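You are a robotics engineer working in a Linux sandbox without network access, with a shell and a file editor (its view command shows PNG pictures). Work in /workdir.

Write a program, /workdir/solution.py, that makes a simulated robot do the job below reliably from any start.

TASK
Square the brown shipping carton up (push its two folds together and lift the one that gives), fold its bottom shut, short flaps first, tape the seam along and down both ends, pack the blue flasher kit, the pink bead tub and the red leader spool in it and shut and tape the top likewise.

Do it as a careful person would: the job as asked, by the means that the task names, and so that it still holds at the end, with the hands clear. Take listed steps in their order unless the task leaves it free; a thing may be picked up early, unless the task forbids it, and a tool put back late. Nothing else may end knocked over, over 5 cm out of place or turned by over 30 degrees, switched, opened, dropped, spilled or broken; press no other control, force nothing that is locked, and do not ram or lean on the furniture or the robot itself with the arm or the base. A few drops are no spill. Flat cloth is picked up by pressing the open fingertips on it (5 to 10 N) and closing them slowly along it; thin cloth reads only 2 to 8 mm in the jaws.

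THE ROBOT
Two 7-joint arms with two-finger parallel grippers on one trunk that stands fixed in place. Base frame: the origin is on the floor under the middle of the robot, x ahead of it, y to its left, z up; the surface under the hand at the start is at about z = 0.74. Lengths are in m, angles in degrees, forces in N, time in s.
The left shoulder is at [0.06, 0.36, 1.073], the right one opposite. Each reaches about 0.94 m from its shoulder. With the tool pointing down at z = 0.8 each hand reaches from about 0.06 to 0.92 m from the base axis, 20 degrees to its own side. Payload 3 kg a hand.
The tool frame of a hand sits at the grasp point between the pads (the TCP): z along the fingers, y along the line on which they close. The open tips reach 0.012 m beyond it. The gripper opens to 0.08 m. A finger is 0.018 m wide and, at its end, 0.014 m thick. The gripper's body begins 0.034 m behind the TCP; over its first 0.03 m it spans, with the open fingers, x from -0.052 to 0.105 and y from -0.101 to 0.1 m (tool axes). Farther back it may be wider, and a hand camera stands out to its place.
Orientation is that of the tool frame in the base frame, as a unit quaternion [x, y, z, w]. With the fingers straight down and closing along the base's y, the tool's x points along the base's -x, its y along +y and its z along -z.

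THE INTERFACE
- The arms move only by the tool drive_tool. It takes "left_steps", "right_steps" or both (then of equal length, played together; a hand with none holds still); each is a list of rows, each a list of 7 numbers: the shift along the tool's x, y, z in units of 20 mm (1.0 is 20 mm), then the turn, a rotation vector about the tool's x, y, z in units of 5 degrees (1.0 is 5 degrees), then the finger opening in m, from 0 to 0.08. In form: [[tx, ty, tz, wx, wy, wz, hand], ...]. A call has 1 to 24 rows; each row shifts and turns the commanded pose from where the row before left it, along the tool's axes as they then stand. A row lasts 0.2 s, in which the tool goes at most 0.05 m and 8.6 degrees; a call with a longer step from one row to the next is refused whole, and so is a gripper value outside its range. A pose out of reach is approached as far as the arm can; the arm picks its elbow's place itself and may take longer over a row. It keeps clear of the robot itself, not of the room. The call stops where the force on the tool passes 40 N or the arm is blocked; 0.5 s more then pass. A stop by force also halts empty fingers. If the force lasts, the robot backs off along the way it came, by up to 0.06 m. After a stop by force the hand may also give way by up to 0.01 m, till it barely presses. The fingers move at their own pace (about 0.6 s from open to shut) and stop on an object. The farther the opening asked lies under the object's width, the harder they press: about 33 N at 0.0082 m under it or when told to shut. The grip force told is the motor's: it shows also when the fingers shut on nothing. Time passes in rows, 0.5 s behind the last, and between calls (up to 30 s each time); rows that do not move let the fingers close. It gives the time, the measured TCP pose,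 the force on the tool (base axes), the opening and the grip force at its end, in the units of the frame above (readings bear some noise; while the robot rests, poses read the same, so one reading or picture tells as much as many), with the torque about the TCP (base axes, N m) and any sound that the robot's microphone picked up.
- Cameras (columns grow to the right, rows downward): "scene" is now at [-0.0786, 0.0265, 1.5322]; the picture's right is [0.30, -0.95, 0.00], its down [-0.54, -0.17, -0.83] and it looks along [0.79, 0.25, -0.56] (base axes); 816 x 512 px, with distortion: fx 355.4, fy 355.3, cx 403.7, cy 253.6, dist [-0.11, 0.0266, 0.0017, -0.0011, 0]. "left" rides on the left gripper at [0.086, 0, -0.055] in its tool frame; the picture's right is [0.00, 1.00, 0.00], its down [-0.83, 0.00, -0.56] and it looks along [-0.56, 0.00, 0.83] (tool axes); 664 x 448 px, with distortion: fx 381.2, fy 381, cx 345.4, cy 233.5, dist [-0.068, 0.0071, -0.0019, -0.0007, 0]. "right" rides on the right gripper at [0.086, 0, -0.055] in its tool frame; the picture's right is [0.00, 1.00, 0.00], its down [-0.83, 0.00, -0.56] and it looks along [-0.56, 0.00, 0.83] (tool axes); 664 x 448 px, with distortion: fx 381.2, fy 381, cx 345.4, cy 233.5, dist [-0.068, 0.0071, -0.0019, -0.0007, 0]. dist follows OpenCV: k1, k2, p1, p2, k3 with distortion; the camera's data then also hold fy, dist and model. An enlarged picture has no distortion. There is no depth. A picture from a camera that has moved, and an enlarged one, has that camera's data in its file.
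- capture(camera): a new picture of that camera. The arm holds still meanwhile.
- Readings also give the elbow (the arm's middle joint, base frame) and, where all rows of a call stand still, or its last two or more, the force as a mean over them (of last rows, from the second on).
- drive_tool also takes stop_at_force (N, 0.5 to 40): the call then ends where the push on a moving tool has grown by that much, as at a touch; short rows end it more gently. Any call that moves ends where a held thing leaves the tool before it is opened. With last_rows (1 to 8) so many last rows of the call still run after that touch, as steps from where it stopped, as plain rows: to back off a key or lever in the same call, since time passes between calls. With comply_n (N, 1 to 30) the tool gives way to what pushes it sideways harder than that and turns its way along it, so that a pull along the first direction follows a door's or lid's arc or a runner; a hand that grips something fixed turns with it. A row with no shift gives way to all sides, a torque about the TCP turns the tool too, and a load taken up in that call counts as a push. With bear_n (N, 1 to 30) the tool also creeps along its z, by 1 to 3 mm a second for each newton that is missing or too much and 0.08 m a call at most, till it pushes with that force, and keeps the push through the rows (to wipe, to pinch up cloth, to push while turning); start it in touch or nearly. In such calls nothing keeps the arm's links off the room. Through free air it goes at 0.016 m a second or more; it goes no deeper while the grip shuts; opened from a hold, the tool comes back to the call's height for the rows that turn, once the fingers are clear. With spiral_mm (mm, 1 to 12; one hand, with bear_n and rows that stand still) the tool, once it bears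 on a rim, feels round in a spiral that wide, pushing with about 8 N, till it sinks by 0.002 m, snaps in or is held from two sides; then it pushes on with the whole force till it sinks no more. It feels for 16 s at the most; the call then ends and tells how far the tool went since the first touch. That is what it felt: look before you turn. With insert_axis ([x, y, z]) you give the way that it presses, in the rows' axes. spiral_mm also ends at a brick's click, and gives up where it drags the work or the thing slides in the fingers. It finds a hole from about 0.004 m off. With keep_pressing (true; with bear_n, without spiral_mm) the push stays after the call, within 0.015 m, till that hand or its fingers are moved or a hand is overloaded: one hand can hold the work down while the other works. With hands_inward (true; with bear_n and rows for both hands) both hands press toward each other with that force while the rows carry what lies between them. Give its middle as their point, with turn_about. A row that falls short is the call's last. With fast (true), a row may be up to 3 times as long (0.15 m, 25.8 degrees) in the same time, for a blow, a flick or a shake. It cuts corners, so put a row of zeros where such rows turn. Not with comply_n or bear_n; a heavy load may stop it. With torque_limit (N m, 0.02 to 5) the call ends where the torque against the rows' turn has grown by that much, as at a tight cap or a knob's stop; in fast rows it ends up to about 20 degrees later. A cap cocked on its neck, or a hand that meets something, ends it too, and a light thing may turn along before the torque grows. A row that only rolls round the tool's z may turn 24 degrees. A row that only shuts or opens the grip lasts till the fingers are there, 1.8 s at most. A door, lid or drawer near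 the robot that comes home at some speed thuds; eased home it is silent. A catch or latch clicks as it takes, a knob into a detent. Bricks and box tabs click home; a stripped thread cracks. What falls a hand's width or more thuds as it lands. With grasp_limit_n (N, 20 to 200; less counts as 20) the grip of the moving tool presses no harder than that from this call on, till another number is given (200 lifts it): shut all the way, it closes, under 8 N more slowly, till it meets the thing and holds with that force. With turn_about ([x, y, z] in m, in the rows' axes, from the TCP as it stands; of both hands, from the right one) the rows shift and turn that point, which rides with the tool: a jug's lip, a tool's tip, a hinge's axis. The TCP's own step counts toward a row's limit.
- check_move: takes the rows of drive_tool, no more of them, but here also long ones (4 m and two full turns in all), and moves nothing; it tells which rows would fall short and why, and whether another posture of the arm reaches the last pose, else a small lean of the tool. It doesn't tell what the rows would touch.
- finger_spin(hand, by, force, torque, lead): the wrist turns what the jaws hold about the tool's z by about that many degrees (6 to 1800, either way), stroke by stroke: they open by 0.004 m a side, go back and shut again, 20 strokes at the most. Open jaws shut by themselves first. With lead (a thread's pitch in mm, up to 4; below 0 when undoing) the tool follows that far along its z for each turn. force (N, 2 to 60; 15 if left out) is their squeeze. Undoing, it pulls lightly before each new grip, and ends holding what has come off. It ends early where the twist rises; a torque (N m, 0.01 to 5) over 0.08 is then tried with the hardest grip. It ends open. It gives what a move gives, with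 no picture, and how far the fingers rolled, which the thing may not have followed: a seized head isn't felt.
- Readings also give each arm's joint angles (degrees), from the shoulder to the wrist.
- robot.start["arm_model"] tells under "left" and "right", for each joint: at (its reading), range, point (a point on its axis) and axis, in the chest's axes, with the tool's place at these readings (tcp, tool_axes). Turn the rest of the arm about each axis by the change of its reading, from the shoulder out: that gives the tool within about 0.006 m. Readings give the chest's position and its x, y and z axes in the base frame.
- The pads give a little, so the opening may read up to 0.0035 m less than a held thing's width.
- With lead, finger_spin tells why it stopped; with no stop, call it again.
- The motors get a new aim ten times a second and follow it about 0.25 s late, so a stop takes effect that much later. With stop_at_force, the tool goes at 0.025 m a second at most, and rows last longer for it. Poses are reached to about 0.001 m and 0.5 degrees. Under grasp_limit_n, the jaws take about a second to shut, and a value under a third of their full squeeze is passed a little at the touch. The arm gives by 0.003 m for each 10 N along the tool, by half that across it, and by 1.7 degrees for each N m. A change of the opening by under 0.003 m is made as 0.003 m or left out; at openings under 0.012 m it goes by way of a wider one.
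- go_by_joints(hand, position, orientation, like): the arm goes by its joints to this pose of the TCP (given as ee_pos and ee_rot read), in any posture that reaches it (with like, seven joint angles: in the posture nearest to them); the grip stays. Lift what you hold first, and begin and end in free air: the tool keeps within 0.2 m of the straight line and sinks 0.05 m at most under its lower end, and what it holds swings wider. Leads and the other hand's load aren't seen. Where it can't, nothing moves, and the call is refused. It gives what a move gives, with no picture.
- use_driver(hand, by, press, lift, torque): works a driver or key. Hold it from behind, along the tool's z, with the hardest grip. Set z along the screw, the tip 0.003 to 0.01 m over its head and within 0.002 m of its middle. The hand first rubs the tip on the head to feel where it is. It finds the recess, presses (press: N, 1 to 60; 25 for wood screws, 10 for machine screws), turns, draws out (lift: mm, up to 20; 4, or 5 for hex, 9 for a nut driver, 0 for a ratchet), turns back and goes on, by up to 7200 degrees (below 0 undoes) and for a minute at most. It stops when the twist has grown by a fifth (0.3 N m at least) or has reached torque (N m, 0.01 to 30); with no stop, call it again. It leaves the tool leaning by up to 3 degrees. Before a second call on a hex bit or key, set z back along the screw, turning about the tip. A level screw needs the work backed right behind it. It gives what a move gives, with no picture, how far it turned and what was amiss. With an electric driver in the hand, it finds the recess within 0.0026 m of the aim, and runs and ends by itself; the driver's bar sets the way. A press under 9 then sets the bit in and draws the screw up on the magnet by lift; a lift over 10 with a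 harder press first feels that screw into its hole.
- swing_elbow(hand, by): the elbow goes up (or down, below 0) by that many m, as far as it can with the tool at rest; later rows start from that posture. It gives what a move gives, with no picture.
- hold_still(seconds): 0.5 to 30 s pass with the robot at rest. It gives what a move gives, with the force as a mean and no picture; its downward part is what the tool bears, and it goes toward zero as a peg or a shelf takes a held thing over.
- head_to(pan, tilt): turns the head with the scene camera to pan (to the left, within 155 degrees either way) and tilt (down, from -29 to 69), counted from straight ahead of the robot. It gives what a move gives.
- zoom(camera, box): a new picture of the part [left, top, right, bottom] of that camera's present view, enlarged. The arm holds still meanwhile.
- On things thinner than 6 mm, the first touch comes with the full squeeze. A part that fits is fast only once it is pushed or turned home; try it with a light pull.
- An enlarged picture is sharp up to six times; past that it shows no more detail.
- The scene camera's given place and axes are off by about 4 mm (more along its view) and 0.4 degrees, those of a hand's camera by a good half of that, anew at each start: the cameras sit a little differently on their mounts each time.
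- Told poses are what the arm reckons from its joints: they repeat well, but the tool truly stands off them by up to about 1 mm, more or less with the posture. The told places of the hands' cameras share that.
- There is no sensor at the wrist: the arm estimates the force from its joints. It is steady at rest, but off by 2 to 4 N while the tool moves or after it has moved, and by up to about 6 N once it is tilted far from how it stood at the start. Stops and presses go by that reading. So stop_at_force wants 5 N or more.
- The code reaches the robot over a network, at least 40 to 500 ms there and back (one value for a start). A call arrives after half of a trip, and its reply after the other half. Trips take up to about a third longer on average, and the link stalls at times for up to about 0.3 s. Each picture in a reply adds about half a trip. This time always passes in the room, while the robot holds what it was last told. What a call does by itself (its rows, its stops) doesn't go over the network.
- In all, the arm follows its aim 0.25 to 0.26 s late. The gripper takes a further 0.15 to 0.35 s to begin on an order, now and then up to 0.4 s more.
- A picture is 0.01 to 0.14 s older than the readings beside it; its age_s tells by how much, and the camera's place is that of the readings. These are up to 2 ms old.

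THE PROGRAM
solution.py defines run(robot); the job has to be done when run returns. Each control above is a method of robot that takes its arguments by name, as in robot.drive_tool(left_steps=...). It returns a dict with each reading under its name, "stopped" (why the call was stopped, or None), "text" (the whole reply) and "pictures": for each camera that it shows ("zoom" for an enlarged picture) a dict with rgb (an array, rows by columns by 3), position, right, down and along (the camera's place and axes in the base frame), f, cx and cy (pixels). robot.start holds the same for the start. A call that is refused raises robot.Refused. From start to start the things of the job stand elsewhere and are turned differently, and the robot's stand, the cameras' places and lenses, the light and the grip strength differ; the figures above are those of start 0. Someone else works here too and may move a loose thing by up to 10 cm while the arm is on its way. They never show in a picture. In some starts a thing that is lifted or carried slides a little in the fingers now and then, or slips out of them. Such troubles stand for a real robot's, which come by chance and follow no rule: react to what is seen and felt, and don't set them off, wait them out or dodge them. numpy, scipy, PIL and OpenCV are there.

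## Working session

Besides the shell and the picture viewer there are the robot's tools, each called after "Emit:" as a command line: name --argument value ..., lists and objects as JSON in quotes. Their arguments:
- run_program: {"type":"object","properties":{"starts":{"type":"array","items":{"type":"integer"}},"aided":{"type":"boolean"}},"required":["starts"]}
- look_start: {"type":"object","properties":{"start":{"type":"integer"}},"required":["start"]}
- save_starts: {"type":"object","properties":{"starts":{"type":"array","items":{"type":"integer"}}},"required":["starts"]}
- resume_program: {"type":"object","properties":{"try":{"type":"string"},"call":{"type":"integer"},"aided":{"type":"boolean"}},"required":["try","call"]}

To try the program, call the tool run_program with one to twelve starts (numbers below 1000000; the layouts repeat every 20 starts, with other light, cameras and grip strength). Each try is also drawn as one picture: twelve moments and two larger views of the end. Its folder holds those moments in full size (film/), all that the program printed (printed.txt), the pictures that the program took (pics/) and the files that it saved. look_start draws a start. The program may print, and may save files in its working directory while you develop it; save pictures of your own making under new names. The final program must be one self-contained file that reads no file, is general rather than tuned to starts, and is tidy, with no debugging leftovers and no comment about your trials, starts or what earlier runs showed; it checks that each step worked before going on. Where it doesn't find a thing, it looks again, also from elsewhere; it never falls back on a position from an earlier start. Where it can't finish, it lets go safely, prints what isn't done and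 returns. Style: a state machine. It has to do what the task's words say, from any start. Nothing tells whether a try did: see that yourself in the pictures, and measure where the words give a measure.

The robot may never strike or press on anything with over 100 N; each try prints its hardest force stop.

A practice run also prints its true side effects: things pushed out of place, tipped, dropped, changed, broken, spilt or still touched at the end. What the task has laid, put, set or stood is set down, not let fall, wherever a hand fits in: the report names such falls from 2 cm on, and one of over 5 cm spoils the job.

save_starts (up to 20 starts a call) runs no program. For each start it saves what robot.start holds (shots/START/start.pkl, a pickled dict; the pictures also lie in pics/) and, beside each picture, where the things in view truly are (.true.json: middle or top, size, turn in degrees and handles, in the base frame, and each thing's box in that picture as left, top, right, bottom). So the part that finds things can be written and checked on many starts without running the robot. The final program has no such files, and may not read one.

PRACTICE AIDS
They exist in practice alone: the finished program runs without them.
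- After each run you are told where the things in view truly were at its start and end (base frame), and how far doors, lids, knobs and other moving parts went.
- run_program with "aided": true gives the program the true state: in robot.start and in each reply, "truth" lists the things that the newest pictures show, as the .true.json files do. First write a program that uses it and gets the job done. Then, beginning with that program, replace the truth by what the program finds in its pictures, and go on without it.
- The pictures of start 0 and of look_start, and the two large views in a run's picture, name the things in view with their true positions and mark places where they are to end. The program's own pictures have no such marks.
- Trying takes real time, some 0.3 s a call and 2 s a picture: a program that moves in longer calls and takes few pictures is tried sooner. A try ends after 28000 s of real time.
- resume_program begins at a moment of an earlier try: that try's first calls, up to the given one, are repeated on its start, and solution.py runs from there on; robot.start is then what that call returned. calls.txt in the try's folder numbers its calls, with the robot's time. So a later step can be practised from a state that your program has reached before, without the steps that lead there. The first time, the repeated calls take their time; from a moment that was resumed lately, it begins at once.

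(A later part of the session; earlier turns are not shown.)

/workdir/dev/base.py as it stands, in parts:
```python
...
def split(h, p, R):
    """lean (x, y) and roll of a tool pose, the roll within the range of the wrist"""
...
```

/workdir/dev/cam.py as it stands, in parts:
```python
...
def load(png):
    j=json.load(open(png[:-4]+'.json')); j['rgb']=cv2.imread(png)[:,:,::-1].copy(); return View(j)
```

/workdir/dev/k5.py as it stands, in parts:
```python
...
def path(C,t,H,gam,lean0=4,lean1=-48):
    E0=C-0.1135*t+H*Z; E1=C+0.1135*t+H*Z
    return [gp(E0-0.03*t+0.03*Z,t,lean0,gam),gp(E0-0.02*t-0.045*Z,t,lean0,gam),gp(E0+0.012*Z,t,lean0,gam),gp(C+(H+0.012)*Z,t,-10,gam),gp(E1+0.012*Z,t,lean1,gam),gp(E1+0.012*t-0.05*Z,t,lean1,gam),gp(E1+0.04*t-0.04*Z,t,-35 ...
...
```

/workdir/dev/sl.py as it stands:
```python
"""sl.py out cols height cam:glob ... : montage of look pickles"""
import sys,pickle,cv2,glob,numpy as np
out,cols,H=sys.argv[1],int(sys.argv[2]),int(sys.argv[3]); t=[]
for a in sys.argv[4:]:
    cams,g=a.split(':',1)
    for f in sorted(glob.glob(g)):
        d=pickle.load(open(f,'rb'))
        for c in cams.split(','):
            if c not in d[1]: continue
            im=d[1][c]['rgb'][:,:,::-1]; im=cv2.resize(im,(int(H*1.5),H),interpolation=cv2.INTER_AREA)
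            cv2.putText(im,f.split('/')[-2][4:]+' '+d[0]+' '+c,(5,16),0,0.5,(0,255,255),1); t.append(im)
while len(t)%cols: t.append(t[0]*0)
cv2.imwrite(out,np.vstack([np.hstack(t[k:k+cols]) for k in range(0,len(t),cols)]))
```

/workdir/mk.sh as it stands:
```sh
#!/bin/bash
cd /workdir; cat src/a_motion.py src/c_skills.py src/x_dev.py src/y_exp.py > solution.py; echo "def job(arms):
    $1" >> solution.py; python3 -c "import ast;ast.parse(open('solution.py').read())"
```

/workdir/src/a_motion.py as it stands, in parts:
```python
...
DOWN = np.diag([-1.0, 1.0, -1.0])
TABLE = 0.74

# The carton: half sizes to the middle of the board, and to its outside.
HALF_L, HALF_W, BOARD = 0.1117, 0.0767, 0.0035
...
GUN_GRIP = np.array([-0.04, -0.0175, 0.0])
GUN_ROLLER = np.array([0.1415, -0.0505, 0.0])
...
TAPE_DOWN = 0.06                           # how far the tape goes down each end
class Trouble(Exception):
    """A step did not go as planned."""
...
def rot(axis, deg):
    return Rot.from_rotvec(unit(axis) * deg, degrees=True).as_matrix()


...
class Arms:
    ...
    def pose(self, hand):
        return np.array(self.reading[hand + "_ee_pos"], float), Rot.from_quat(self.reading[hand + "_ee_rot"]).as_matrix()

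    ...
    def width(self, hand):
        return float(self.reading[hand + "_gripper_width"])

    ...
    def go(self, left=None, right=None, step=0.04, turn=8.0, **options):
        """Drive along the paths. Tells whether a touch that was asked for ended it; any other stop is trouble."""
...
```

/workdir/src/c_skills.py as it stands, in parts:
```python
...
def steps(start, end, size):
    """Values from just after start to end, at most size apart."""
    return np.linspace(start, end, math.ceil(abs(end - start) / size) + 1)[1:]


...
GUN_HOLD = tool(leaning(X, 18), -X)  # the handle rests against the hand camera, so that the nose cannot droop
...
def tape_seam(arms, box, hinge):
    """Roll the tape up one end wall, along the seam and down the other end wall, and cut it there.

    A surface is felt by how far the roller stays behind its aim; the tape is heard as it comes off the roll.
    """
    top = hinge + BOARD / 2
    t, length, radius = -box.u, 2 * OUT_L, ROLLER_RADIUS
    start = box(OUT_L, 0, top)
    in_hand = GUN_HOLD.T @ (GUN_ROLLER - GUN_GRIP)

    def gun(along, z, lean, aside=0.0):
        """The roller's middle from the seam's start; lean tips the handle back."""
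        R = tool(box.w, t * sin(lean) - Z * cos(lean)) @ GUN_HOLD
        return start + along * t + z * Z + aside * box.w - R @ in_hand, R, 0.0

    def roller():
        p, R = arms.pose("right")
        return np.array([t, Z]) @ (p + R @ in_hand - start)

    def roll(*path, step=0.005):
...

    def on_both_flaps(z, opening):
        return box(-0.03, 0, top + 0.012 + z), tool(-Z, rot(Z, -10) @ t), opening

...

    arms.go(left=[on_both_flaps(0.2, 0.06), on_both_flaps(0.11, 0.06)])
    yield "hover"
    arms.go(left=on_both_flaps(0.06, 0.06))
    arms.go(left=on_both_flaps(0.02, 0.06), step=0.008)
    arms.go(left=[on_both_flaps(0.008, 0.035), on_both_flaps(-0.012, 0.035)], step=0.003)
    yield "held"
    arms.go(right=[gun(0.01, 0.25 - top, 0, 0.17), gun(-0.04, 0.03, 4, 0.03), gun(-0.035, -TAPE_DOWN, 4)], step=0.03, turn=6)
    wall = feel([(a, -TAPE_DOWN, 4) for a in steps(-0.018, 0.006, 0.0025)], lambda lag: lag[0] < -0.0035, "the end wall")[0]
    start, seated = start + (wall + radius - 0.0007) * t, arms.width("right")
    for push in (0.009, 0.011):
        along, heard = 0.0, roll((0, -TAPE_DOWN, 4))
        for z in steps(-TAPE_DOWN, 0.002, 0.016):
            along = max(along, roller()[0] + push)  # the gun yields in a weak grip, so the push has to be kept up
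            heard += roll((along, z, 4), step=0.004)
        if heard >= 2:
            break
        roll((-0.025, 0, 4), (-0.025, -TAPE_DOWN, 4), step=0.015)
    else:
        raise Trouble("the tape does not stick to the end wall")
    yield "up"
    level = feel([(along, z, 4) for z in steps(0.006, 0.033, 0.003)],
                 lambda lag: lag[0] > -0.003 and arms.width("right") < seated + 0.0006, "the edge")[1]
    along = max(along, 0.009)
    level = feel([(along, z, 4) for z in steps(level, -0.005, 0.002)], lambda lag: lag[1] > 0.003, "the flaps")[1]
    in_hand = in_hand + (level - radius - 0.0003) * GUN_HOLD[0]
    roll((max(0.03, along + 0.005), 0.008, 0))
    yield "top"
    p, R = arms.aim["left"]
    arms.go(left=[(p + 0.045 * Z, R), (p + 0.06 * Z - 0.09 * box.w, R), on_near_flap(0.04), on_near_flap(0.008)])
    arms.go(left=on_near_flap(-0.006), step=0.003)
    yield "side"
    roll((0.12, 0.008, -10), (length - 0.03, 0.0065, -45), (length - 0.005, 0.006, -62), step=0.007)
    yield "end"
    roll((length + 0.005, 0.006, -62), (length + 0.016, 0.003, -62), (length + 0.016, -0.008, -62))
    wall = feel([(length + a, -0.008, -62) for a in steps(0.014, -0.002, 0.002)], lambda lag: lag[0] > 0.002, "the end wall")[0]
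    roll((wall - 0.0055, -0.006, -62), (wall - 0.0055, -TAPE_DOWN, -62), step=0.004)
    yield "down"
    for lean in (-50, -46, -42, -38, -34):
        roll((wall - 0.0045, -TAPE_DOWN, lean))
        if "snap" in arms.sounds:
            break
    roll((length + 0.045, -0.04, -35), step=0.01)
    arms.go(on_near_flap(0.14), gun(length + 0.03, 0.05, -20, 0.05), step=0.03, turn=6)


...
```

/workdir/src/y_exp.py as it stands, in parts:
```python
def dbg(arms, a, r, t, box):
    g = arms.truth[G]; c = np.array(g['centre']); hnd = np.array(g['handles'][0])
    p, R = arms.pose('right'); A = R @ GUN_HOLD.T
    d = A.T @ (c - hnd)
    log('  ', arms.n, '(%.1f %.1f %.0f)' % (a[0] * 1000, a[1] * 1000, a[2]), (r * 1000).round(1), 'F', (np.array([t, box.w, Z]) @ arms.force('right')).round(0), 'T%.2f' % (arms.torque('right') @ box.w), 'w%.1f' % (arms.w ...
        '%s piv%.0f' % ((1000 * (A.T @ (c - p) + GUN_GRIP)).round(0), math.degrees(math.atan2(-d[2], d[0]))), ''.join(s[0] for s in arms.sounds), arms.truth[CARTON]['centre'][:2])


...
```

Emit:
resume_program --try "066_start15" --call 141 --aided true

```text
start 15: the program ran to its end; ended at 387 s after 59 calls; force stops 0; side effects: order box front bottom is still touched; tape gun is still touched; picture: runs/069_start15/film.png
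truly, at the start (base frame, m): blue flasher kit middle [0.646, 0.173, 0.755], turned -111.0 degrees; brown shipping carton inside top [0.479, -0.038, 0.818], turned -93.0 degrees; pink bead tub middle [0.552, 0.199, 0.757], turned -81.0 degrees; red leader spool middle [0.389, 0.128, 0.756], turned -87.0 degrees; brown shipping carton back wall middle [0.516, -0.19, 0.751], turned to 178.0 degrees (shut 90.0, open 0.0); brown shipping carton back bottom flap middle [0.427, -0.186, 0.751], turned to 0.0 degrees (shut 90.0, open 0.0); brown shipping carton back top flap middle [0.605, -0.194, 0.751], turned to 0.0 degrees (shut 90.0, open 0.0); brown shipping carton front bottom flap middle [0.435, -0.036, 0.742], turned to 0.0 degrees (shut 90.0, open 0.0); brown shipping carton left wall middle [0.525, -0.005, 0.748], turned to 2.0 degrees (shut 90.0, open 0.0); brown shipping carton front top flap middle [0.612, -0.044, 0.742], turned to 0.0 degrees (shut 90.0, open 0.0); brown shipping carton left bottom flap middle [0.44, -0.001, 0.748], turned to 0.0 degrees (shut 90.0, open 0.0); brown shipping carton left top flap middle [0.61, -0.009, 0.748], turned to 0.0 degrees (shut 90.0, open 0.0); red tape gun middle [0.488, -0.431, 0.769], turned 6.0 degrees; mug middle [0.92, 0.4, 0.787], turned 130.0 degrees
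truly, at the end (base frame, m): brown shipping carton middle [0.419, -0.153, 0.866], turned -145.0 degrees; blue flasher kit middle [0.646, 0.173, 0.755], turned -111.0 degrees; pink bead tub middle [0.552, 0.199, 0.757], turned -81.0 degrees; red leader spool middle [0.389, 0.128, 0.756], turned -87.0 degrees; brown shipping carton front bottom flap middle [0.441, -0.185, 0.917], turned to 90.3 degrees (shut 90.0, open 0.0); red tape gun middle [0.291, -0.341, 1.013], turned 34.0 degrees; brown shipping carton left bottom flap middle [0.524, -0.174, 0.913], turned to 90.0 degrees (shut 90.0, open 0.0); brown shipping carton back bottom flap middle [0.485, -0.248, 0.917], turned to 90.3 degrees (shut 90.0, open 0.0); brown shipping carton right bottom flap middle [0.403, -0.258, 0.913], turned to 90.0 degrees (shut 90.0, open 0.0); brown shipping carton left wall middle [0.555, -0.152, 0.866], turned to 90.0 degrees (shut 90.0, open 0.0); brown shipping carton right wall middle [0.371, -0.28, 0.866], turned to 90.0 degrees (shut 90.0, open 0.0); brown shipping carton back wall middle [0.507, -0.279, 0.866], turned to 90.0 degrees (shut 90.0, open 0.0); brown shipping carton front top flap middle [0.419, -0.153, 0.778], turned to -0.8 degrees (shut 90.0, open 0.0); brown shipping carton left top flap middle [0.555, -0.152, 0.782], turned to 0.0 degrees (shut 90.0, open 0.0); brown shipping carton right top flap middle [0.371, -0.28, 0.782], turned to 0.0 degrees (shut 90.0, open 0.0)
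truly, parts that move: brown shipping carton back wall turns from 90 (shut) to 0 (open) degrees: 178 at the start, 90 to 178 on the way, 90 at the end; brown shipping carton back bottom flap turns from 90 (shut) to 0 (open) degrees: 0 at the start, 0 to 90.3 on the way, 90.3 at the end; brown shipping carton back top flap turns from 90 (shut) to 0 (open) degrees: 0 at the start, 0 to 1.4 on the way, 1.4 at the end; brown shipping carton front bottom flap turns from 90 (shut) to 0 (open) degrees: 0 at the start, 0 to 90.3 on the way, 90.3 at the end; brown shipping carton left wall turns from 90 (shut) to 0 (open) degrees: 2 at the start, 2 to 90 on the way, 90 at the end; brown shipping carton front top flap turns from 90 (shut) to 0 (open) degrees: 0 at the start, -0.9 to 0.1 on the way, -0.8 at the end; brown shipping carton left bottom flap turns from 90 (shut) to 0 (open) degrees: 0 at the start, 0 to 90 on the way, 90 at the end; brown shipping carton left top flap turns from 90 (shut) to 0 (open) degrees: 0 at the start, 0 to 0 on the way, 0 at the end
TROUBLE the roller does not find the end wall 58 [25.3, 22.2, 29.6, 125.0, 8.9, 8.6, -10.1] [-41.3, -13.2, 0.6, 156.9, 32.7, 112.6, -43.8] C[0.419, -0.153, 0.866] y-145 t90 bbf=90 fbf=90 lbf=90 lw=90 rbf=90
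```

```bash
cd /workdir; tail -31 runs/069_start15/log.txt | cut -c1-140
```

```text
   29 (5.3 -29.0 4) [ -0.7 -31.2] F [ 2. -0. -2.] T0.89 w23.0 [-1.  2. -0.] piv-0  [0.419, -0.153]
   30 (8.3 -13.5 4) [  1.1 -15.7] F [ 1.  1. -2.] T0.88 w23.2 [-2.  2.  1.] piv-1  [0.419, -0.153]
   31 (10.1 2.0 4) [4.1 0.4] F [ 1.  0. -3.] T0.77 w23.5 [-2.  3.  1.] piv-1 r [0.419, -0.153]
   32 (-25.0 -60.0 4) [-26.7 -61.4] F [ 5.  0. -2.] T0.12 w22.0 [ 2. -0.  0.] piv-1 s [0.419, -0.153]
   33 (0.0 -60.0 4) [ -6.4 -61.5] F [ 1.  0. -1.] T0.67 w22.4 [1. 1. 1.] piv-1  [0.419, -0.153]
   34 (4.6 -44.5 4) [ -2.2 -46.7] F [ 1.  1. -3.] T1.00 w22.8 [ 1.  2. -0.] piv0  [0.419, -0.153]
   35 (8.8 -29.0 4) [  2.3 -30.6] F [ 2. -1. -2.] T0.90 w23.3 [1. 4. 0.] piv-1 r [0.419, -0.153]
   36 (13.3 -13.5 4) [  6.3 -16.2] F [ 2. -1. -3.] T0.91 w23.8 [-0.  4.  1.] piv-1  [0.419, -0.153]
   37 (17.3 2.0 4) [10.2 -0.2] F [ 1.  1. -2.] T0.69 w24.2 [-0.  5.  1.] piv-1 r [0.419, -0.153]
[37] up: L[-1.  1. 23.] R[-0. -1. -2.] E0.16,-0.39 C[0.419, -0.153, 0.866] y-145 t90 bbf=90 fbf=90 lbf=90 lw=90 rbf=90
   38 (17.3 9.0 4) [13.2  7.8] F [ 2. -1. -1.] T0.33 w24.2 [0. 5. 1.] piv-1  [0.419, -0.153]
   39 (17.3 12.0 4) [13.8 10.9] F [4. 0. 1.] T0.27 w24.0 [1. 4. 1.] piv-1 r [0.419, -0.153]
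   40 (17.3 15.0 4) [14.5 12.7] F [ 4.  1. -2.] T0.22 w23.8 [1. 4. 1.] piv-1  [0.419, -0.153]
   41 (17.3 18.0 4) [16.3 16.2] F [ 5.  0. -3.] T-0.02 w22.0 [ 4. -1.  1.] piv-0  [0.419, -0.153]
   42 (17.3 14.3 4) [16.7 15.5] F [5. 0. 5.] T-0.30 w22.0 [ 4. -0.  1.] piv-0  [0.419, -0.153]
   43 (17.3 12.4 4) [16.6 15.5] F [4. 1. 8.] T-0.36 w22.0 [ 4. -0.  1.] piv-0  [0.419, -0.153]
   44 (30.0 8.0 0) [27.8 12.2] F [ 3.  0. 14.] T-0.17 w22.0 [ 4. -0.  1.] piv-0 r [0.419, -0.153]
[44] top: L[-1.  1. 23.] R[-2. -2. 14.] E0.16,-0.39 C[0.419, -0.153, 0.866] y-145 t90 bbf=90 fbf=90 lbf=90 lw=90 rbf=90
[46] side: L[-4.  2. 15.] R[-2. -4. 13.] E0.24,-0.39 C[0.419, -0.153, 0.866] y-145 t90 bbf=90 fbf=90 lbf=90 lw=90 rbf=90
   49 (221.9 6.0 -62) [220.7   3.5] F [ 4. -0.  1.] T-0.03 w22.8 [3. 2. 0.] piv0 rrrrrr [0.419, -0.153]
[49] end: L[-2.  1. 16.] R[-4. -2.  1.] E0.24,-0.36 C[0.419, -0.153, 0.866] y-145 t90 bbf=90 fbf=90 lbf=90 lw=90 rbf=90
   50 (242.9 -8.0 -62) [241.7 -10.7] F [ 5.  0. -1.] T-0.40 w22.0 [ 2. -0.  0.] piv-0  [0.419, -0.153]
   51 (238.9 -8.0 -62) [238.9 -10.8] F [ 7.  1. -2.] T-0.59 w22.0 [ 3. -0.  1.] piv0 r [0.419, -0.153]
   52 (236.9 -8.0 -62) [238.  -11.6] F [ 9. -0. -3.] T-0.69 w22.1 [ 3. -1.  1.] piv-0  [0.419, -0.153]
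   53 (234.9 -8.0 -62) [235.2 -11.6] F [ 9. -0. -2.] T-0.74 w22.6 [ 4. -1.  1.] piv-0  [0.419, -0.153]
   54 (232.9 -8.0 -62) [233.8 -12. ] F [ 9. -1. -2.] T-0.77 w22.8 [ 4. -2.  1.] piv-0  [0.419, -0.153]
   55 (230.9 -8.0 -62) [231.2 -12.2] F [ 9. -0. -2.] T-0.72 w23.2 [ 4. -3.  1.] piv-0  [0.419, -0.153]
   56 (228.9 -8.0 -62) [230. -12.] F [10.  0. -2.] T-0.84 w23.5 [ 5. -3.  1.] piv-1  [0.419, -0.153]
   57 (226.9 -8.0 -62) [228.2 -12.7] F [10.  0. -1.] T-0.90 w23.8 [ 5. -5.  1.] piv-1  [0.419, -0.153]
   58 (224.9 -8.0 -62) [225.9 -11.9] F [ 9. -1. -2.] T-0.81 w24.1 [ 5. -5.  1.] piv-1 r [0.419, -0.153]
TROUBLE the roller does not find the end wall 58 [25.3, 22.2, 29.6, 125.0, 8.9, 8.6, -10.1] [-41.3, -13.2, 0.6, 156.9, 32.7, 112.6, -43.8] C
```

```bash
cd /workdir; python3 - <<'E'
s=open('src/c_skills.py').read()
a=s.index("    def roller():"); b=s.index("    def on_both_flaps")
s=s[:a]+'''    def roller(way):
        """Where the roller is. A push pries the gun round between the fingers, that way about its axis."""
        p, R = arms.pose("right")
        pried = way * math.degrees(max(0.0, arms.width("right") - seated) / PAD)
        return np.array([t, Z]) @ (p + rot(box.w, pried) @ R @ in_hand - start)

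    def roll(*path, step=0.005):
        """Tells how many lengths of tape were heard on the way."""
        arms.sounds.clear()
        arms.go(right=[gun(*p) for p in path], step=step, turn=4)
        dbg(arms, path[-1], roller(1 if path[-1][0] < length else -1), t, box)
        return arms.sounds.count("rip")

    def feel(path, way, met, what):
        for point in path:
            roll(point)
            if met(roller(way) - point[:2]):
                return roller(way)
        raise Trouble("the roller does not find " + what)

'''+s[b:]
s=s.replace('''    in_hand = GUN_HOLD.T @ (GUN_ROLLER - GUN_GRIP)
''','''    in_hand = GUN_HOLD.T @ (GUN_ROLLER - GUN_GRIP)
    seated = arms.width("right")
    give = np.interp(arms.reading["right_grip_force"], [22, 34], [0.02, 0])  # a weak grip yields, so the aim has to go on deeper
''')
a=s.index("    wall = feel([(a, -TAPE_DOWN, 4)"); b=s.index("    in_hand = in_hand + (level")
s=s[:a]+'''    wall = feel([(a, -TAPE_DOWN, 4) for a in steps(-0.018, 0.006, 0.0025)], 1, lambda lag: lag[0] < -0.0035, "the end wall")[0]
    start = start + (wall + radius - 0.0007) * t
    for along in (give, give + 0.008):
        if roll((0, -TAPE_DOWN, 4), (along, 0.004, 4), step=0.004) >= 2:
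            break
        roll((-0.025, 0, 4), (-0.025, -TAPE_DOWN, 4), step=0.015)
    else:
        raise Trouble("the tape does not stick to the end wall")
    yield "up"
    level = feel([(along, z, 4) for z in steps(0.009, 0.033, 0.003)], 1, lambda lag: lag[0] > -0.003, "the edge")[1]
    along = max(along, 0.009)
    level = feel([(along, z, 4) for z in steps(level, -0.005, 0.002)], 1, lambda lag: lag[1] > 0.003, "the flaps")[1]
'''+s[b:]
s=s.replace('''0.002)], lambda lag: lag[0] > 0.002, "the end wall")[0]
    roll((wall - 0.0055, -0.006, -62), (wall - 0.0055, -TAPE_DOWN, -62), step=0.004)''','''0.002)], -1, lambda lag: lag[0] > 0.002, "the end wall")[0]
    roll((wall - 0.0055, -0.006, -62), (wall - 0.0055 - 0.6 * give, -TAPE_DOWN + 0.7 * give, -62), step=0.004)''')
s=s.replace("roll((wall - 0.0045, -TAPE_DOWN, lean))","roll((wall - 0.0045 - 0.6 * give, -TAPE_DOWN + 0.7 * give, lean))")
open('src/c_skills.py','w').write(s)
s=open('src/a_motion.py').read()
s=s.replace("TABLE = 0.74\n","TABLE = 0.74\nPAD = 0.0185  # width of a finger's pad\n")
open('src/a_motion.py','w').write(s)
E
./mk.sh 'pipeline(arms,6,21,edge=0.295,lane=0.1,home=Place(spot(0.488,-0.431),heading(6)))'
```

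```text
(no output)
```

Emit:
resume_program --try "066_start15" --call 141 --aided true

```text
start 15: the program ran to its end; ended at 953 s after 324 calls; force stops 0; side effects: none; picture: runs/070_start15/film.png
truly, at the start (base frame, m): blue flasher kit middle [0.646, 0.173, 0.755], turned -111.0 degrees; brown shipping carton inside top [0.479, -0.038, 0.818], turned -93.0 degrees; pink bead tub middle [0.552, 0.199, 0.757], turned -81.0 degrees; red leader spool middle [0.389, 0.128, 0.756], turned -87.0 degrees; brown shipping carton back wall middle [0.516, -0.19, 0.751], turned to 178.0 degrees (shut 90.0, open 0.0); brown shipping carton back bottom flap middle [0.427, -0.186, 0.751], turned to 0.0 degrees (shut 90.0, open 0.0); brown shipping carton back top flap middle [0.605, -0.194, 0.751], turned to 0.0 degrees (shut 90.0, open 0.0); brown shipping carton front bottom flap middle [0.435, -0.036, 0.742], turned to 0.0 degrees (shut 90.0, open 0.0); brown shipping carton left wall middle [0.525, -0.005, 0.748], turned to 2.0 degrees (shut 90.0, open 0.0); brown shipping carton front top flap middle [0.612, -0.044, 0.742], turned to 0.0 degrees (shut 90.0, open 0.0); brown shipping carton left bottom flap middle [0.44, -0.001, 0.748], turned to 0.0 degrees (shut 90.0, open 0.0); brown shipping carton left top flap middle [0.61, -0.009, 0.748], turned to 0.0 degrees (shut 90.0, open 0.0); red tape gun middle [0.488, -0.431, 0.769], turned 6.0 degrees; mug middle [0.92, 0.4, 0.787], turned 130.0 degrees
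truly, at the end (base frame, m): brown shipping carton middle [0.528, -0.16, 0.792], turned -90.0 degrees; brown shipping carton left top flap middle [0.452, -0.086, 0.839], turned to 89.9 degrees (shut 90.0, open 0.0); red tape gun middle [0.489, -0.43, 0.769], turned 6.0 degrees; brown shipping carton left wall middle [0.452, -0.047, 0.792], turned to 89.9 degrees (shut 90.0, open 0.0); brown shipping carton right top flap middle [0.451, -0.233, 0.839], turned to 89.9 degrees (shut 90.0, open 0.0); brown shipping carton right wall middle [0.451, -0.271, 0.792], turned to 89.9 degrees (shut 90.0, open 0.0); brown shipping carton back top flap middle [0.413, -0.159, 0.843], turned to 90.3 degrees (shut 90.0, open 0.0); brown shipping carton front top flap middle [0.49, -0.16, 0.843], turned to 90.2 degrees (shut 90.0, open 0.0)
truly, parts that move: brown shipping carton back wall turns from 90 (shut) to 0 (open) degrees: 178 at the start, 90 to 178 on the way, 90.1 at the end; brown shipping carton back bottom flap turns from 90 (shut) to 0 (open) degrees: 0 at the start, 0 to 90.3 on the way, 90 at the end; brown shipping carton back top flap turns from 90 (shut) to 0 (open) degrees: 0 at the start, -88.5 to 90.3 on the way, 90.3 at the end; brown shipping carton front bottom flap turns from 90 (shut) to 0 (open) degrees: 0 at the start, 0 to 90.3 on the way, 90 at the end; brown shipping carton left wall turns from 90 (shut) to 0 (open) degrees: 2 at the start, 2 to 90 on the way, 89.9 at the end; brown shipping carton front top flap turns from 90 (shut) to 0 (open) degrees: 0 at the start, -88.6 to 90.3 on the way, 90.2 at the end; brown shipping carton left bottom flap turns from 90 (shut) to 0 (open) degrees: 0 at the start, 0 to 90 on the way, 89.7 at the end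; brown shipping carton left top flap turns from 90 (shut) to 0 (open) degrees: 0 at the start, 0 to 108.9 on the way, 89.9 at the end
```

```bash
cd /workdir; grep -E "^   ?[0-9]+ \(|heard|stop" runs/070_start15/log.txt | cut -c1-125; cd dev; python3 sl.py /tmp/a.png 3 330 left,right,scene:../runs/070_start15/look_*bottom_back.pkl left,right,scene:../runs/070_start15/look_*top_back.pkl
```

```text
   22 (-15.6 -60.0 4) [-15.5 -60.4] F [ 6.  0. -4.] T0.07 w22.0 [ 2. -0. -0.] piv-0  [0.419, -0.153]
   23 (-13.2 -60.0 4) [-13.8 -60. ] F [ 5.  1. -4.] T0.05 w22.0 [ 2.  0. -1.] piv0  [0.419, -0.153]
   24 (-10.8 -60.0 4) [-12.4 -60.7] F [ 5.  1. -2.] T0.23 w22.0 [ 2. -0. -1.] piv1  [0.419, -0.153]
   25 (-8.4 -60.0 4) [-11.9 -60.9] F [ 2. -0. -2.] T0.53 w22.0 [ 3. -0. -1.] piv0  [0.419, -0.153]
   26 (20.0 4.0 4) [-11.5  -2.2] F [ 0.  1. -2.] T0.97 w24.6 [1. 6. 0.] piv-1 r [0.419, -0.153]
   27 (-25.0 -60.0 4) [-26.  -60.8] F [ 5.  1. -2.] T-0.09 w22.0 [5. 0. 0.] piv-1 s [0.419, -0.153]
   29 (28.0 4.0 4) [-12.4  -1.6] F [ 0.  0. -2.] T0.89 w25.4 [4. 8. 1.] piv-2 rr [0.419, -0.153]
   30 (28.0 12.0 4) [-10.1   7.7] F [ 2.  1. -0.] T0.69 w25.4 [4. 8. 0.] piv-2  [0.419, -0.153]
   31 (28.0 15.0 4) [-8.8  9.9] F [ 3.  1. -0.] T0.48 w25.4 [4. 8. 1.] piv-1  [0.419, -0.153]
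   32 (28.0 18.0 4) [-5.2 13.2] F [ 3. -0.  0.] T0.31 w25.1 [5. 7. 1.] piv-2  [0.419, -0.153]
   33 (28.0 21.0 4) [-1.  16.2] F [ 4.  0. -1.] T0.36 w24.7 [4. 6. 0.] piv-1  [0.419, -0.153]
   34 (28.0 24.0 4) [27.6 24. ] F [ 5.  0. -2.] T0.11 w22.0 [11.  0.  1.] piv-1 r [0.419, -0.153]
   35 (28.0 22.0 4) [27.9 22. ] F [ 6. -0. -2.] T0.08 w22.0 [11. -0.  2.] piv-1  [0.419, -0.153]
   36 (28.0 20.1 4) [27.9 21.4] F [5. 1. 2.] T-0.06 w22.0 [10.  0.  1.] piv-1 r [0.419, -0.153]
   37 (28.0 18.2 4) [28.2 21.2] F [4. 1. 7.] T-0.37 w22.0 [10. -0.  1.] piv-1  [0.419, -0.153]
   38 (33.0 8.0 0) [31.4 12. ] F [ 4.  0. 12.] T-0.19 w22.1 [10. -1.  1.] piv-1  [0.419, -0.152]
   43 (221.9 6.0 -62) [217.3  11. ] F [5. 0. 2.] T0.14 w22.6 [ 9.  1. -0.] piv1 rrrrrr [0.419, -0.153]
   44 (242.9 -8.0 -62) [241.7  -7.4] F [ 6. -1. -2.] T-0.45 w22.0 [ 9. -0.  1.] piv0  [0.419, -0.153]
   45 (238.9 -8.0 -62) [239.1  -8.8] F [ 7. -0. -1.] T-0.58 w22.0 [ 9. -0.  0.] piv0  [0.419, -0.153]
   46 (236.9 -8.0 -62) [238.5  -9.8] F [ 9.  0. -1.] T-0.69 w22.1 [ 9. -1.  1.] piv-0  [0.419, -0.153]
   47 (234.9 -8.0 -62) [238.7 -12. ] F [ 7. -1. -2.] T-0.75 w22.4 [ 9. -2.  0.] piv0  [0.419, -0.153]
   48 (221.2 -46.0 -62) [207.5 -25.3] F [ 8.  0. -2.] T-0.77 w24.6 [13. -7.  2.] piv-1  [0.419, -0.153]
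   49 (222.2 -46.0 -50) [201.8 -26.3] F [ 6. -1. -3.] T-0.36 w24.7 [12. -7.  2.] piv-1  [0.419, -0.153]
   50 (222.2 -46.0 -46) [199.8 -27.2] F [ 6.  0. -3.] T-0.26 w24.6 [12. -7.  2.] piv-1  [0.419, -0.153]
   51 (222.2 -46.0 -42) [200.1 -29.8] F [ 7.  0. -2.] T-0.32 w24.6 [11. -7.  2.] piv-2 s [0.419, -0.153]
   52 (271.9 -40.0 -35) [294.1 -48.6] F [ 5.  0. -4.] T-0.21 w24.4 [12. -7.  2.] piv-2  [0.419, -0.153]
  stop 129 stopped in row 15 (left hand): the force on the tool changed by as much as was asked; the commanded pose now lies 
  stop 170 stopped in row 15 (left hand): the force on the tool changed by as much as was asked; the commanded pose now lies 
   259 (-15.6 -60.0 4) [-16.4 -59.1] F [ 5. -1. -2.] T0.11 w22.0 [-2. -0. -0.] piv0  [0.504, -0.278]
   260 (-13.2 -60.0 4) [-14.8 -58.9] F [ 6. -1. -2.] T0.14 w22.0 [-2. -0.  0.] piv0  [0.504, -0.278]
   261 (-10.8 -60.0 4) [-12.2 -58.7] F [ 5. -1. -2.] T0.29 w22.0 [-1.  0.  1.] piv-0  [0.504, -0.278]
   262 (-8.4 -60.0 4) [-12.2 -59.1] F [ 2. -0. -3.] T0.45 w22.0 [-2. -0. -0.] piv0  [0.504, -0.278]
   263 (20.0 4.0 4) [-7.  1.] F [ 2. -0. -0.] T0.38 w24.2 [-3.  5.  1.] piv-1 rsrrr [0.504, -0.278]
   264 (20.0 12.0 4) [18.9 12.4] F [ 5. -1. -3.] T-0.05 w22.0 [ 1. -0.  1.] piv-0  [0.504, -0.278]
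   265 (20.0 10.5 4) [18.1 11. ] F [ 6. -1. -2.] T-0.03 w22.0 [ 1. -0.  1.] piv-1  [0.504, -0.278]
   266 (20.0 8.6 4) [19.3 10.7] F [5. 0. 3.] T-0.15 w22.0 [1. 0. 1.] piv-1  [0.504, -0.278]
   267 (20.0 6.6 4) [19.7 10.6] F [ 3.  0. 10.] T-0.35 w22.0 [ 1. -0.  1.] piv-1  [0.504, -0.278]
   268 (30.0 8.0 0) [28.1 12.3] F [ 3. -1. 12.] T-0.25 w22.0 [ 1. -1.  1.] piv-0 r [0.504, -0.278]
   273 (221.9 6.0 -62) [217.    9.5] F [ 4. -0.  1.] T0.27 w22.6 [-0.  1.  0.] piv-0 rrrrrr [0.504, -0.278]
   274 (242.9 -8.0 -62) [241.9  -9.2] F [ 4. -1. -3.] T-0.37 w22.0 [-1. -0.  1.] piv-0  [0.504, -0.278]
   275 (238.9 -8.0 -62) [240.5 -11.6] F [ 9. -1. -2.] T-0.65 w22.3 [ 1. -1.  1.] piv-1  [0.504, -0.278]
   276 (236.9 -8.0 -62) [241.  -14.4] F [ 8. -0. -1.] T-0.79 w22.6 [ 1. -1.  0.] piv0  [0.504, -0.278]
   277 (223.5 -46.0 -62) [208.9 -25.7] F [10. -0. -1.] T-0.72 w24.8 [ 3. -6.  2.] piv-1 rsr [0.504, -0.278]
   278 (224.5 -46.0 -50) [202.8 -26.5] F [ 4.  1. -3.] T-0.30 w24.8 [ 3. -6.  2.] piv-2  [0.504, -0.278]
   279 (224.5 -46.0 -46) [201.8 -28.1] F [ 5. -0. -4.] T-0.22 w24.8 [ 3. -6.  2.] piv-2  [0.504, -0.278]
   280 (224.5 -46.0 -42) [202.  -30.3] F [ 6. -0. -2.] T-0.41 w24.7 [ 3. -6.  3.] piv-2 s [0.504, -0.278]
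   281 (271.9 -40.0 -35) [288.6 -48.5] F [ 5. -2. -4.] T-0.14 w24.1 [ 3. -6.  2.] piv-2  [0.504, -0.278]
```

View /tmp/a.png

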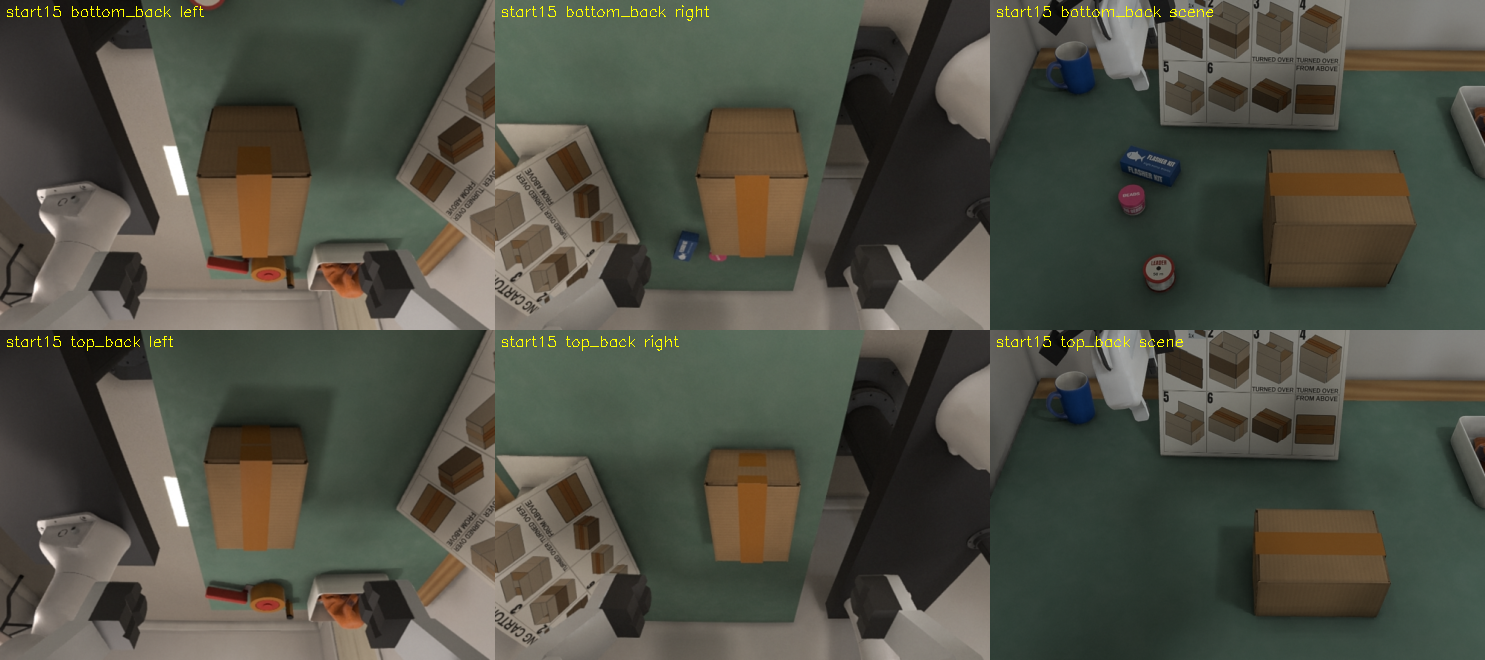

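```bash
cd /workdir; python3 - <<'E'
import pickle,glob
for f in sorted(glob.glob('runs/06[1-9]*/look_*gun_lifted.pkl')):
    r=pickle.load(open(f,'rb'))[3]
    k=f.split('/')[1]
    if k!=globals().get('last'): print(k, round(r['right_grip_force'],1), end='; ')
    last=k
E
echo; for s in 066_start8 065_start17; do echo $s; grep -E "^   ?[0-9]+ \(2|heard" runs/$s/log.txt | cut -c1-100 | grep -v -- "-8.0 -62"; done; cd dev; python3 sl.py /tmp/a.png 4 260 left,right:../runs/066_start8/look_*m_back.pkl left,right:../runs/066_start2/look_*_back.pkl left,right:../runs/065_start17/look_*_back.pkl
```

```text
061_start1 43.5; 061_start17 25.4; 061_start18 26.7; 061_start4 43.0; 064_start17 25.1; 065_start17 25.0; 066_start10 31.7; 066_start13 35.3; 066_start15 20.9; 066_start2 35.1; 066_start3 41.3; 066_start8 23.9; 068_start15 21.1; 069_start15 21.1; 
066_start8
   167 (221.9 6.0 -62) [222.1   6.7] F [-1. -0. -1.] T-0.20 w22.6 [-1.  1.  0.] piv0 rrrrrrr [0.376,
   171 (234.2 -60.0 -62) [237.2 -60.2] F [ 4. -1. -1.] T-0.84 w22.2 [ 1. -2.  0.] piv-0 rr [0.377, -
   172 (235.2 -60.0 -50) [235.9 -60. ] F [ 2. -1. -3.] T-0.65 w22.6 [ 1. -1.  1.] piv-1  [0.377, -0.
   173 (235.2 -60.0 -46) [235.7 -59.1] F [ 2. -0. -4.] T-0.59 w22.6 [ 1. -1.  0.] piv0  [0.377, -0.1
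   174 (235.2 -60.0 -42) [235.7 -59.3] F [ 2.  0. -3.] T-0.82 w22.6 [ 1. -2.  1.] piv-1 s [0.377, -0
   175 (271.9 -40.0 -35) [271.2 -39.2] F [-1. -0. -3.] T-0.48 w22.6 [ 1. -1.  0.] piv-0  [0.377, -0.
065_start17
   36 (221.9 6.0 -62) [222.3   7.2] F [3. 4. 1.] T0.15 w22.4 [-1.  1. -0.] piv-0 rrrrrrr [0.376, -0.
   41 (235.3 -20.0 -62) [238.5 -20.3] F [ 6.  1. -2.] T-0.68 w22.0 [ 1. -1. -0.] piv-0  [0.377, -0.1
   42 (235.3 -40.0 -62) [238.  -40.5] F [ 7.  3. -2.] T-0.98 w22.0 [ 0. -0.  0.] piv-1 r [0.377, -0.
   43 (235.3 -60.0 -62) [237.9 -60.9] F [ 6.  4. -3.] T-0.80 w22.0 [ 1. -1. -0.] piv-0  [0.377, -0.1
   44 (235.3 -60.0 -50) [236.8 -59.4] F [ 4.  1. -6.] T-0.54 w22.0 [ 0. -1.  0.] piv-1  [0.377, -0.1
   45 (235.3 -60.0 -46) [236.8 -59.3] F [ 6.  2. -4.] T-0.81 w22.0 [ 0. -1.  1.] piv-1  [0.377, -0.1
   46 (235.3 -60.0 -42) [237.3 -60.1] F [ 6.  4. -3.] T-0.62 w22.0 [ 0. -0. -0.] piv-0 s [0.377, -0.
   47 (271.9 -40.0 -35) [271.9 -38.5] F [ 4.  4. -4.] T-0.29 w22.0 [-0. -1.  0.] piv-0  [0.377, -0.1
```

View /tmp/a.png

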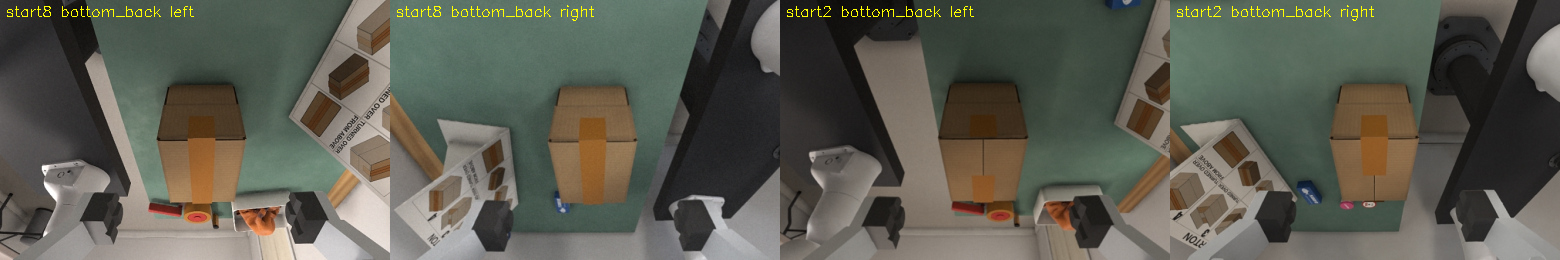

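```bash
cd /workdir; grep -A32 -E "^-- tape" runs/066_start2/log.txt | head -34 | cut -c1-125;  grep -A14 -E "^-- tape" runs/066_start8/log.txt | head -15 | tail -12| cut -c1-125
```

```text
-- tape from call 146 t 241.8
[147] hover: L[-1. -2.  2.] R[ 0.  2. -2.] E0.17,-0.36 C[0.459, -0.148, 0.866] y-151 t90 bbf=51 fbf=52 lbf=87 lw=90 rbf=87
[150] held: L[-1.  1. 22.] R[ 0.  1. -2.] E0.15,-0.36 C[0.459, -0.15, 0.866] y-152 t90 bbf=90 fbf=90 lbf=90 lw=90 rbf=90
   153 (-15.6 -60.0 4) [-19.1 -58.3] F [-2. -2. -4.] T0.19 w22.0 [-1. -0. -0.] piv0  [0.459, -0.15]
   154 (0.0 -60.0 4) [ -4.2 -58.4] F [-3.  0. -1.] T0.19 w22.0 [-1. -0. -0.] piv0  [0.459, -0.15]
   155 (0.0 4.0 4) [-1.1  6.8] F [-0. -1. -3.] T0.23 w22.0 [-1.  0.  1.] piv-0  [0.459, -0.15]
   156 (-25.0 -60.0 4) [-27.1 -57.6] F [-1. -2. -2.] T0.02 w22.0 [-1. -1.  0.] piv-0  [0.459, -0.15]
   157 (3.0 -60.0 4) [ -4.1 -57.9] F [-6. -2. -2.] T0.84 w22.0 [-1. -0. -0.] piv-0  [0.459, -0.15]
   158 (3.0 4.0 4) [2.5 7. ] F [-1. -0. -3.] T0.04 w22.0 [-1.  0.  0.] piv-0 rr [0.459, -0.15]
[158] up: L[-3.  0. 22.] R[ 1.  1. -3.] E0.15,-0.38 C[0.459, -0.15, 0.866] y-152 t90 bbf=90 fbf=90 lbf=90 lw=90 rbf=90
   159 (0.0 12.0 4) [-0.5 15.5] F [-0. -1. -3.] T0.20 w22.0 [-1. -0.  0.] piv-0  [0.459, -0.15]
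   160 (9.0 13.6 4) [ 7.6 17.3] F [-2. -1. -3.] T0.18 w22.0 [-1. -0.  0.] piv-0  [0.459, -0.15]
   161 (30.0 8.0 0) [29.5 11.2] F [-0. -2. -3.] T0.02 w22.0 [-1.  0.  0.] piv-1  [0.459, -0.15]
[161] top: L[-3.  0. 22.] R[-1.  2. -3.] E0.15,-0.38 C[0.459, -0.15, 0.866] y-152 t90 bbf=90 fbf=90 lbf=90 lw=90 rbf=90
[163] side: L[-2. -1. 16.] R[1. 2. 0.] E0.24,-0.38 C[0.459, -0.149, 0.866] y-152 t90 bbf=85 fbf=89 lbf=90 lw=90 rbf=90
   166 (221.9 6.0 -62) [220.5   8.4] F [-2. -2.  4.] T0.71 w21.9 [-1.  0.  1.] piv-0 srrrrr [0.459, -0.149]
[166] end: L[-1. -2. 14.] R[1. 3. 4.] E0.24,-0.36 C[0.459, -0.149, 0.866] y-152 t90 bbf=90 fbf=90 lbf=90 lw=90 rbf=90
   167 (242.9 -8.0 -62) [242.   -6.9] F [-0. -2. -0.] T-0.24 w22.0 [-0.  0.  0.] piv-0  [0.459, -0.149]
   168 (238.9 -8.0 -62) [240.4  -7.8] F [ 3. -2. -1.] T-0.57 w22.0 [-1. -0.  0.] piv0 r [0.46, -0.149]
   169 (236.9 -8.0 -62) [239.4  -9.2] F [ 3. -1. -3.] T-0.60 w22.0 [-1. -0.  0.] piv-0  [0.46, -0.148]
   170 (233.9 -60.0 -62) [236.2 -61.2] F [ 4. -1.  0.] T-0.74 w22.0 [-0.  0.  0.] piv-0 rr [0.461, -0.148]
[170] down: L[ 2.  2. 14.] R[-4. -1.  0.] E0.24,-0.39 C[0.461, -0.148, 0.866] y-151 t90 bbf=90 fbf=90 lbf=90 lw=90 rbf=90
   171 (234.9 -60.0 -50) [236.5 -59.6] F [ 3. -1. -2.] T-0.66 w22.0 [-0. -0.  1.] piv-0  [0.461, -0.148]
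   172 (234.9 -60.0 -46) [236.8 -60.2] F [ 1. -1. -2.] T-0.73 w22.0 [-0. -1.  1.] piv-0  [0.461, -0.148]
   173 (234.9 -60.0 -42) [237.4 -60.1] F [ 4. -2. -1.] T-0.64 w22.0 [-0. -1.  0.] piv-0 s [0.461, -0.148]
   174 (271.9 -40.0 -35) [270.8 -38.5] F [-2. -0. -2.] T-0.04 w22.0 [ 0. -0.  1.] piv-0  [0.461, -0.148]
-- back from call 179 t 319.8
[185] look bottom_taped C[0.46, -0.147, 0.866] y-151 t90 bbf=90 fbf=90 lbf=90 lw=90 rbf=90 gun[0.495, -0.621, 0.769] kit[0.70
-- slide from call 185 t 326.7
[186] hover: L[-0. -1.  3.] R[1. 2. 2.] E0.18,-0.32 C[0.46, -0.147, 0.866] y-151 t90 bbf=90 fbf=90 lbf=90 lw=90 rbf=90
[188] pinched: L[2. 1. 1.] R[-4. -0.  2.] E0.17,-0.35 C[0.459, -0.147, 0.867] y-151 t90 bbf=90 fbf=90 lbf=90 lw=90 rbf=90
[189] moved: L[0. 4. 1.] R[ 1. -6.  1.] E0.23,-0.39 C[0.389, -0.17, 0.867] y-90 t89 bbf=90 fbf=90 lbf=90 lw=90 rbf=90
[198] look bottom_back C[0.388, -0.17, 0.866] y-90 t90 bbf=90 fbf=90 lbf=90 lw=90 rbf=90 gun[0.495, -0.621, 0.769] kit[0.703,
   153 (-15.6 -60.0 4) [-17.  -59.9] F [ 0. -1. -2.] T-0.38 w21.8 [ 0. -1.  0.] piv0  [0.376, -0.157]
   154 (-13.2 -60.0 4) [-13.8 -60.4] F [ 0. -1. -2.] T-0.32 w21.8 [-0. -1.  1.] piv0  [0.376, -0.157]
   155 (-10.8 -60.0 4) [-12.5 -60.1] F [-1. -1. -2.] T-0.18 w21.8 [ 0. -0.  0.] piv-0  [0.376, -0.157]
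   156 (-8.4 -60.0 4) [-12.6 -60.4] F [-2. -1. -2.] T0.14 w21.8 [ 1. -1.  1.] piv0  [0.376, -0.157]
   157 (0.0 -60.0 4) [ -6.5 -60.7] F [-4. -1. -3.] T0.55 w22.6 [-0.  1.  1.] piv-0  [0.376, -0.157]
   158 (0.0 4.0 4) [-0.8  5.1] F [-2. -0. -2.] T-0.12 w22.6 [0. 1. 0.] piv-0 rr [0.376, -0.157]
[158] up: L[ 1.  2. 20.] R[ 1.  1. -2.] E0.18,-0.38 C[0.376, -0.157, 0.866] y-139 t90 bbf=90 fbf=90 lbf=90 lw=90 rbf=90
   159 (0.0 12.0 4) [ 1.1 12.4] F [ 0. -1. -4.] T-0.36 w21.8 [ 1. -1.  0.] piv-0  [0.376, -0.157]
   160 (9.0 10.5 4) [ 9.5 12.2] F [ 0. -1. -2.] T-0.45 w21.8 [ 1. -0.  1.] piv0  [0.376, -0.157]
   161 (9.0 8.5 4) [10.4 12.1] F [-1. -1.  5.] T-0.63 w21.8 [1. 0. 0.] piv-0 r [0.376, -0.157]
   162 (30.0 8.0 0) [30.4 12. ] F [-1. -0. 10.] T-0.46 w21.8 [ 0. -0. -0.] piv0 r [0.376, -0.157]
[162] top: L[ 1.  2. 20.] R[ 0.  1. 10.] E0.18,-0.38 C[0.376, -0.157, 0.866] y-139 t90 bbf=90 fbf=90 lbf=90 lw=90 rbf=90
```

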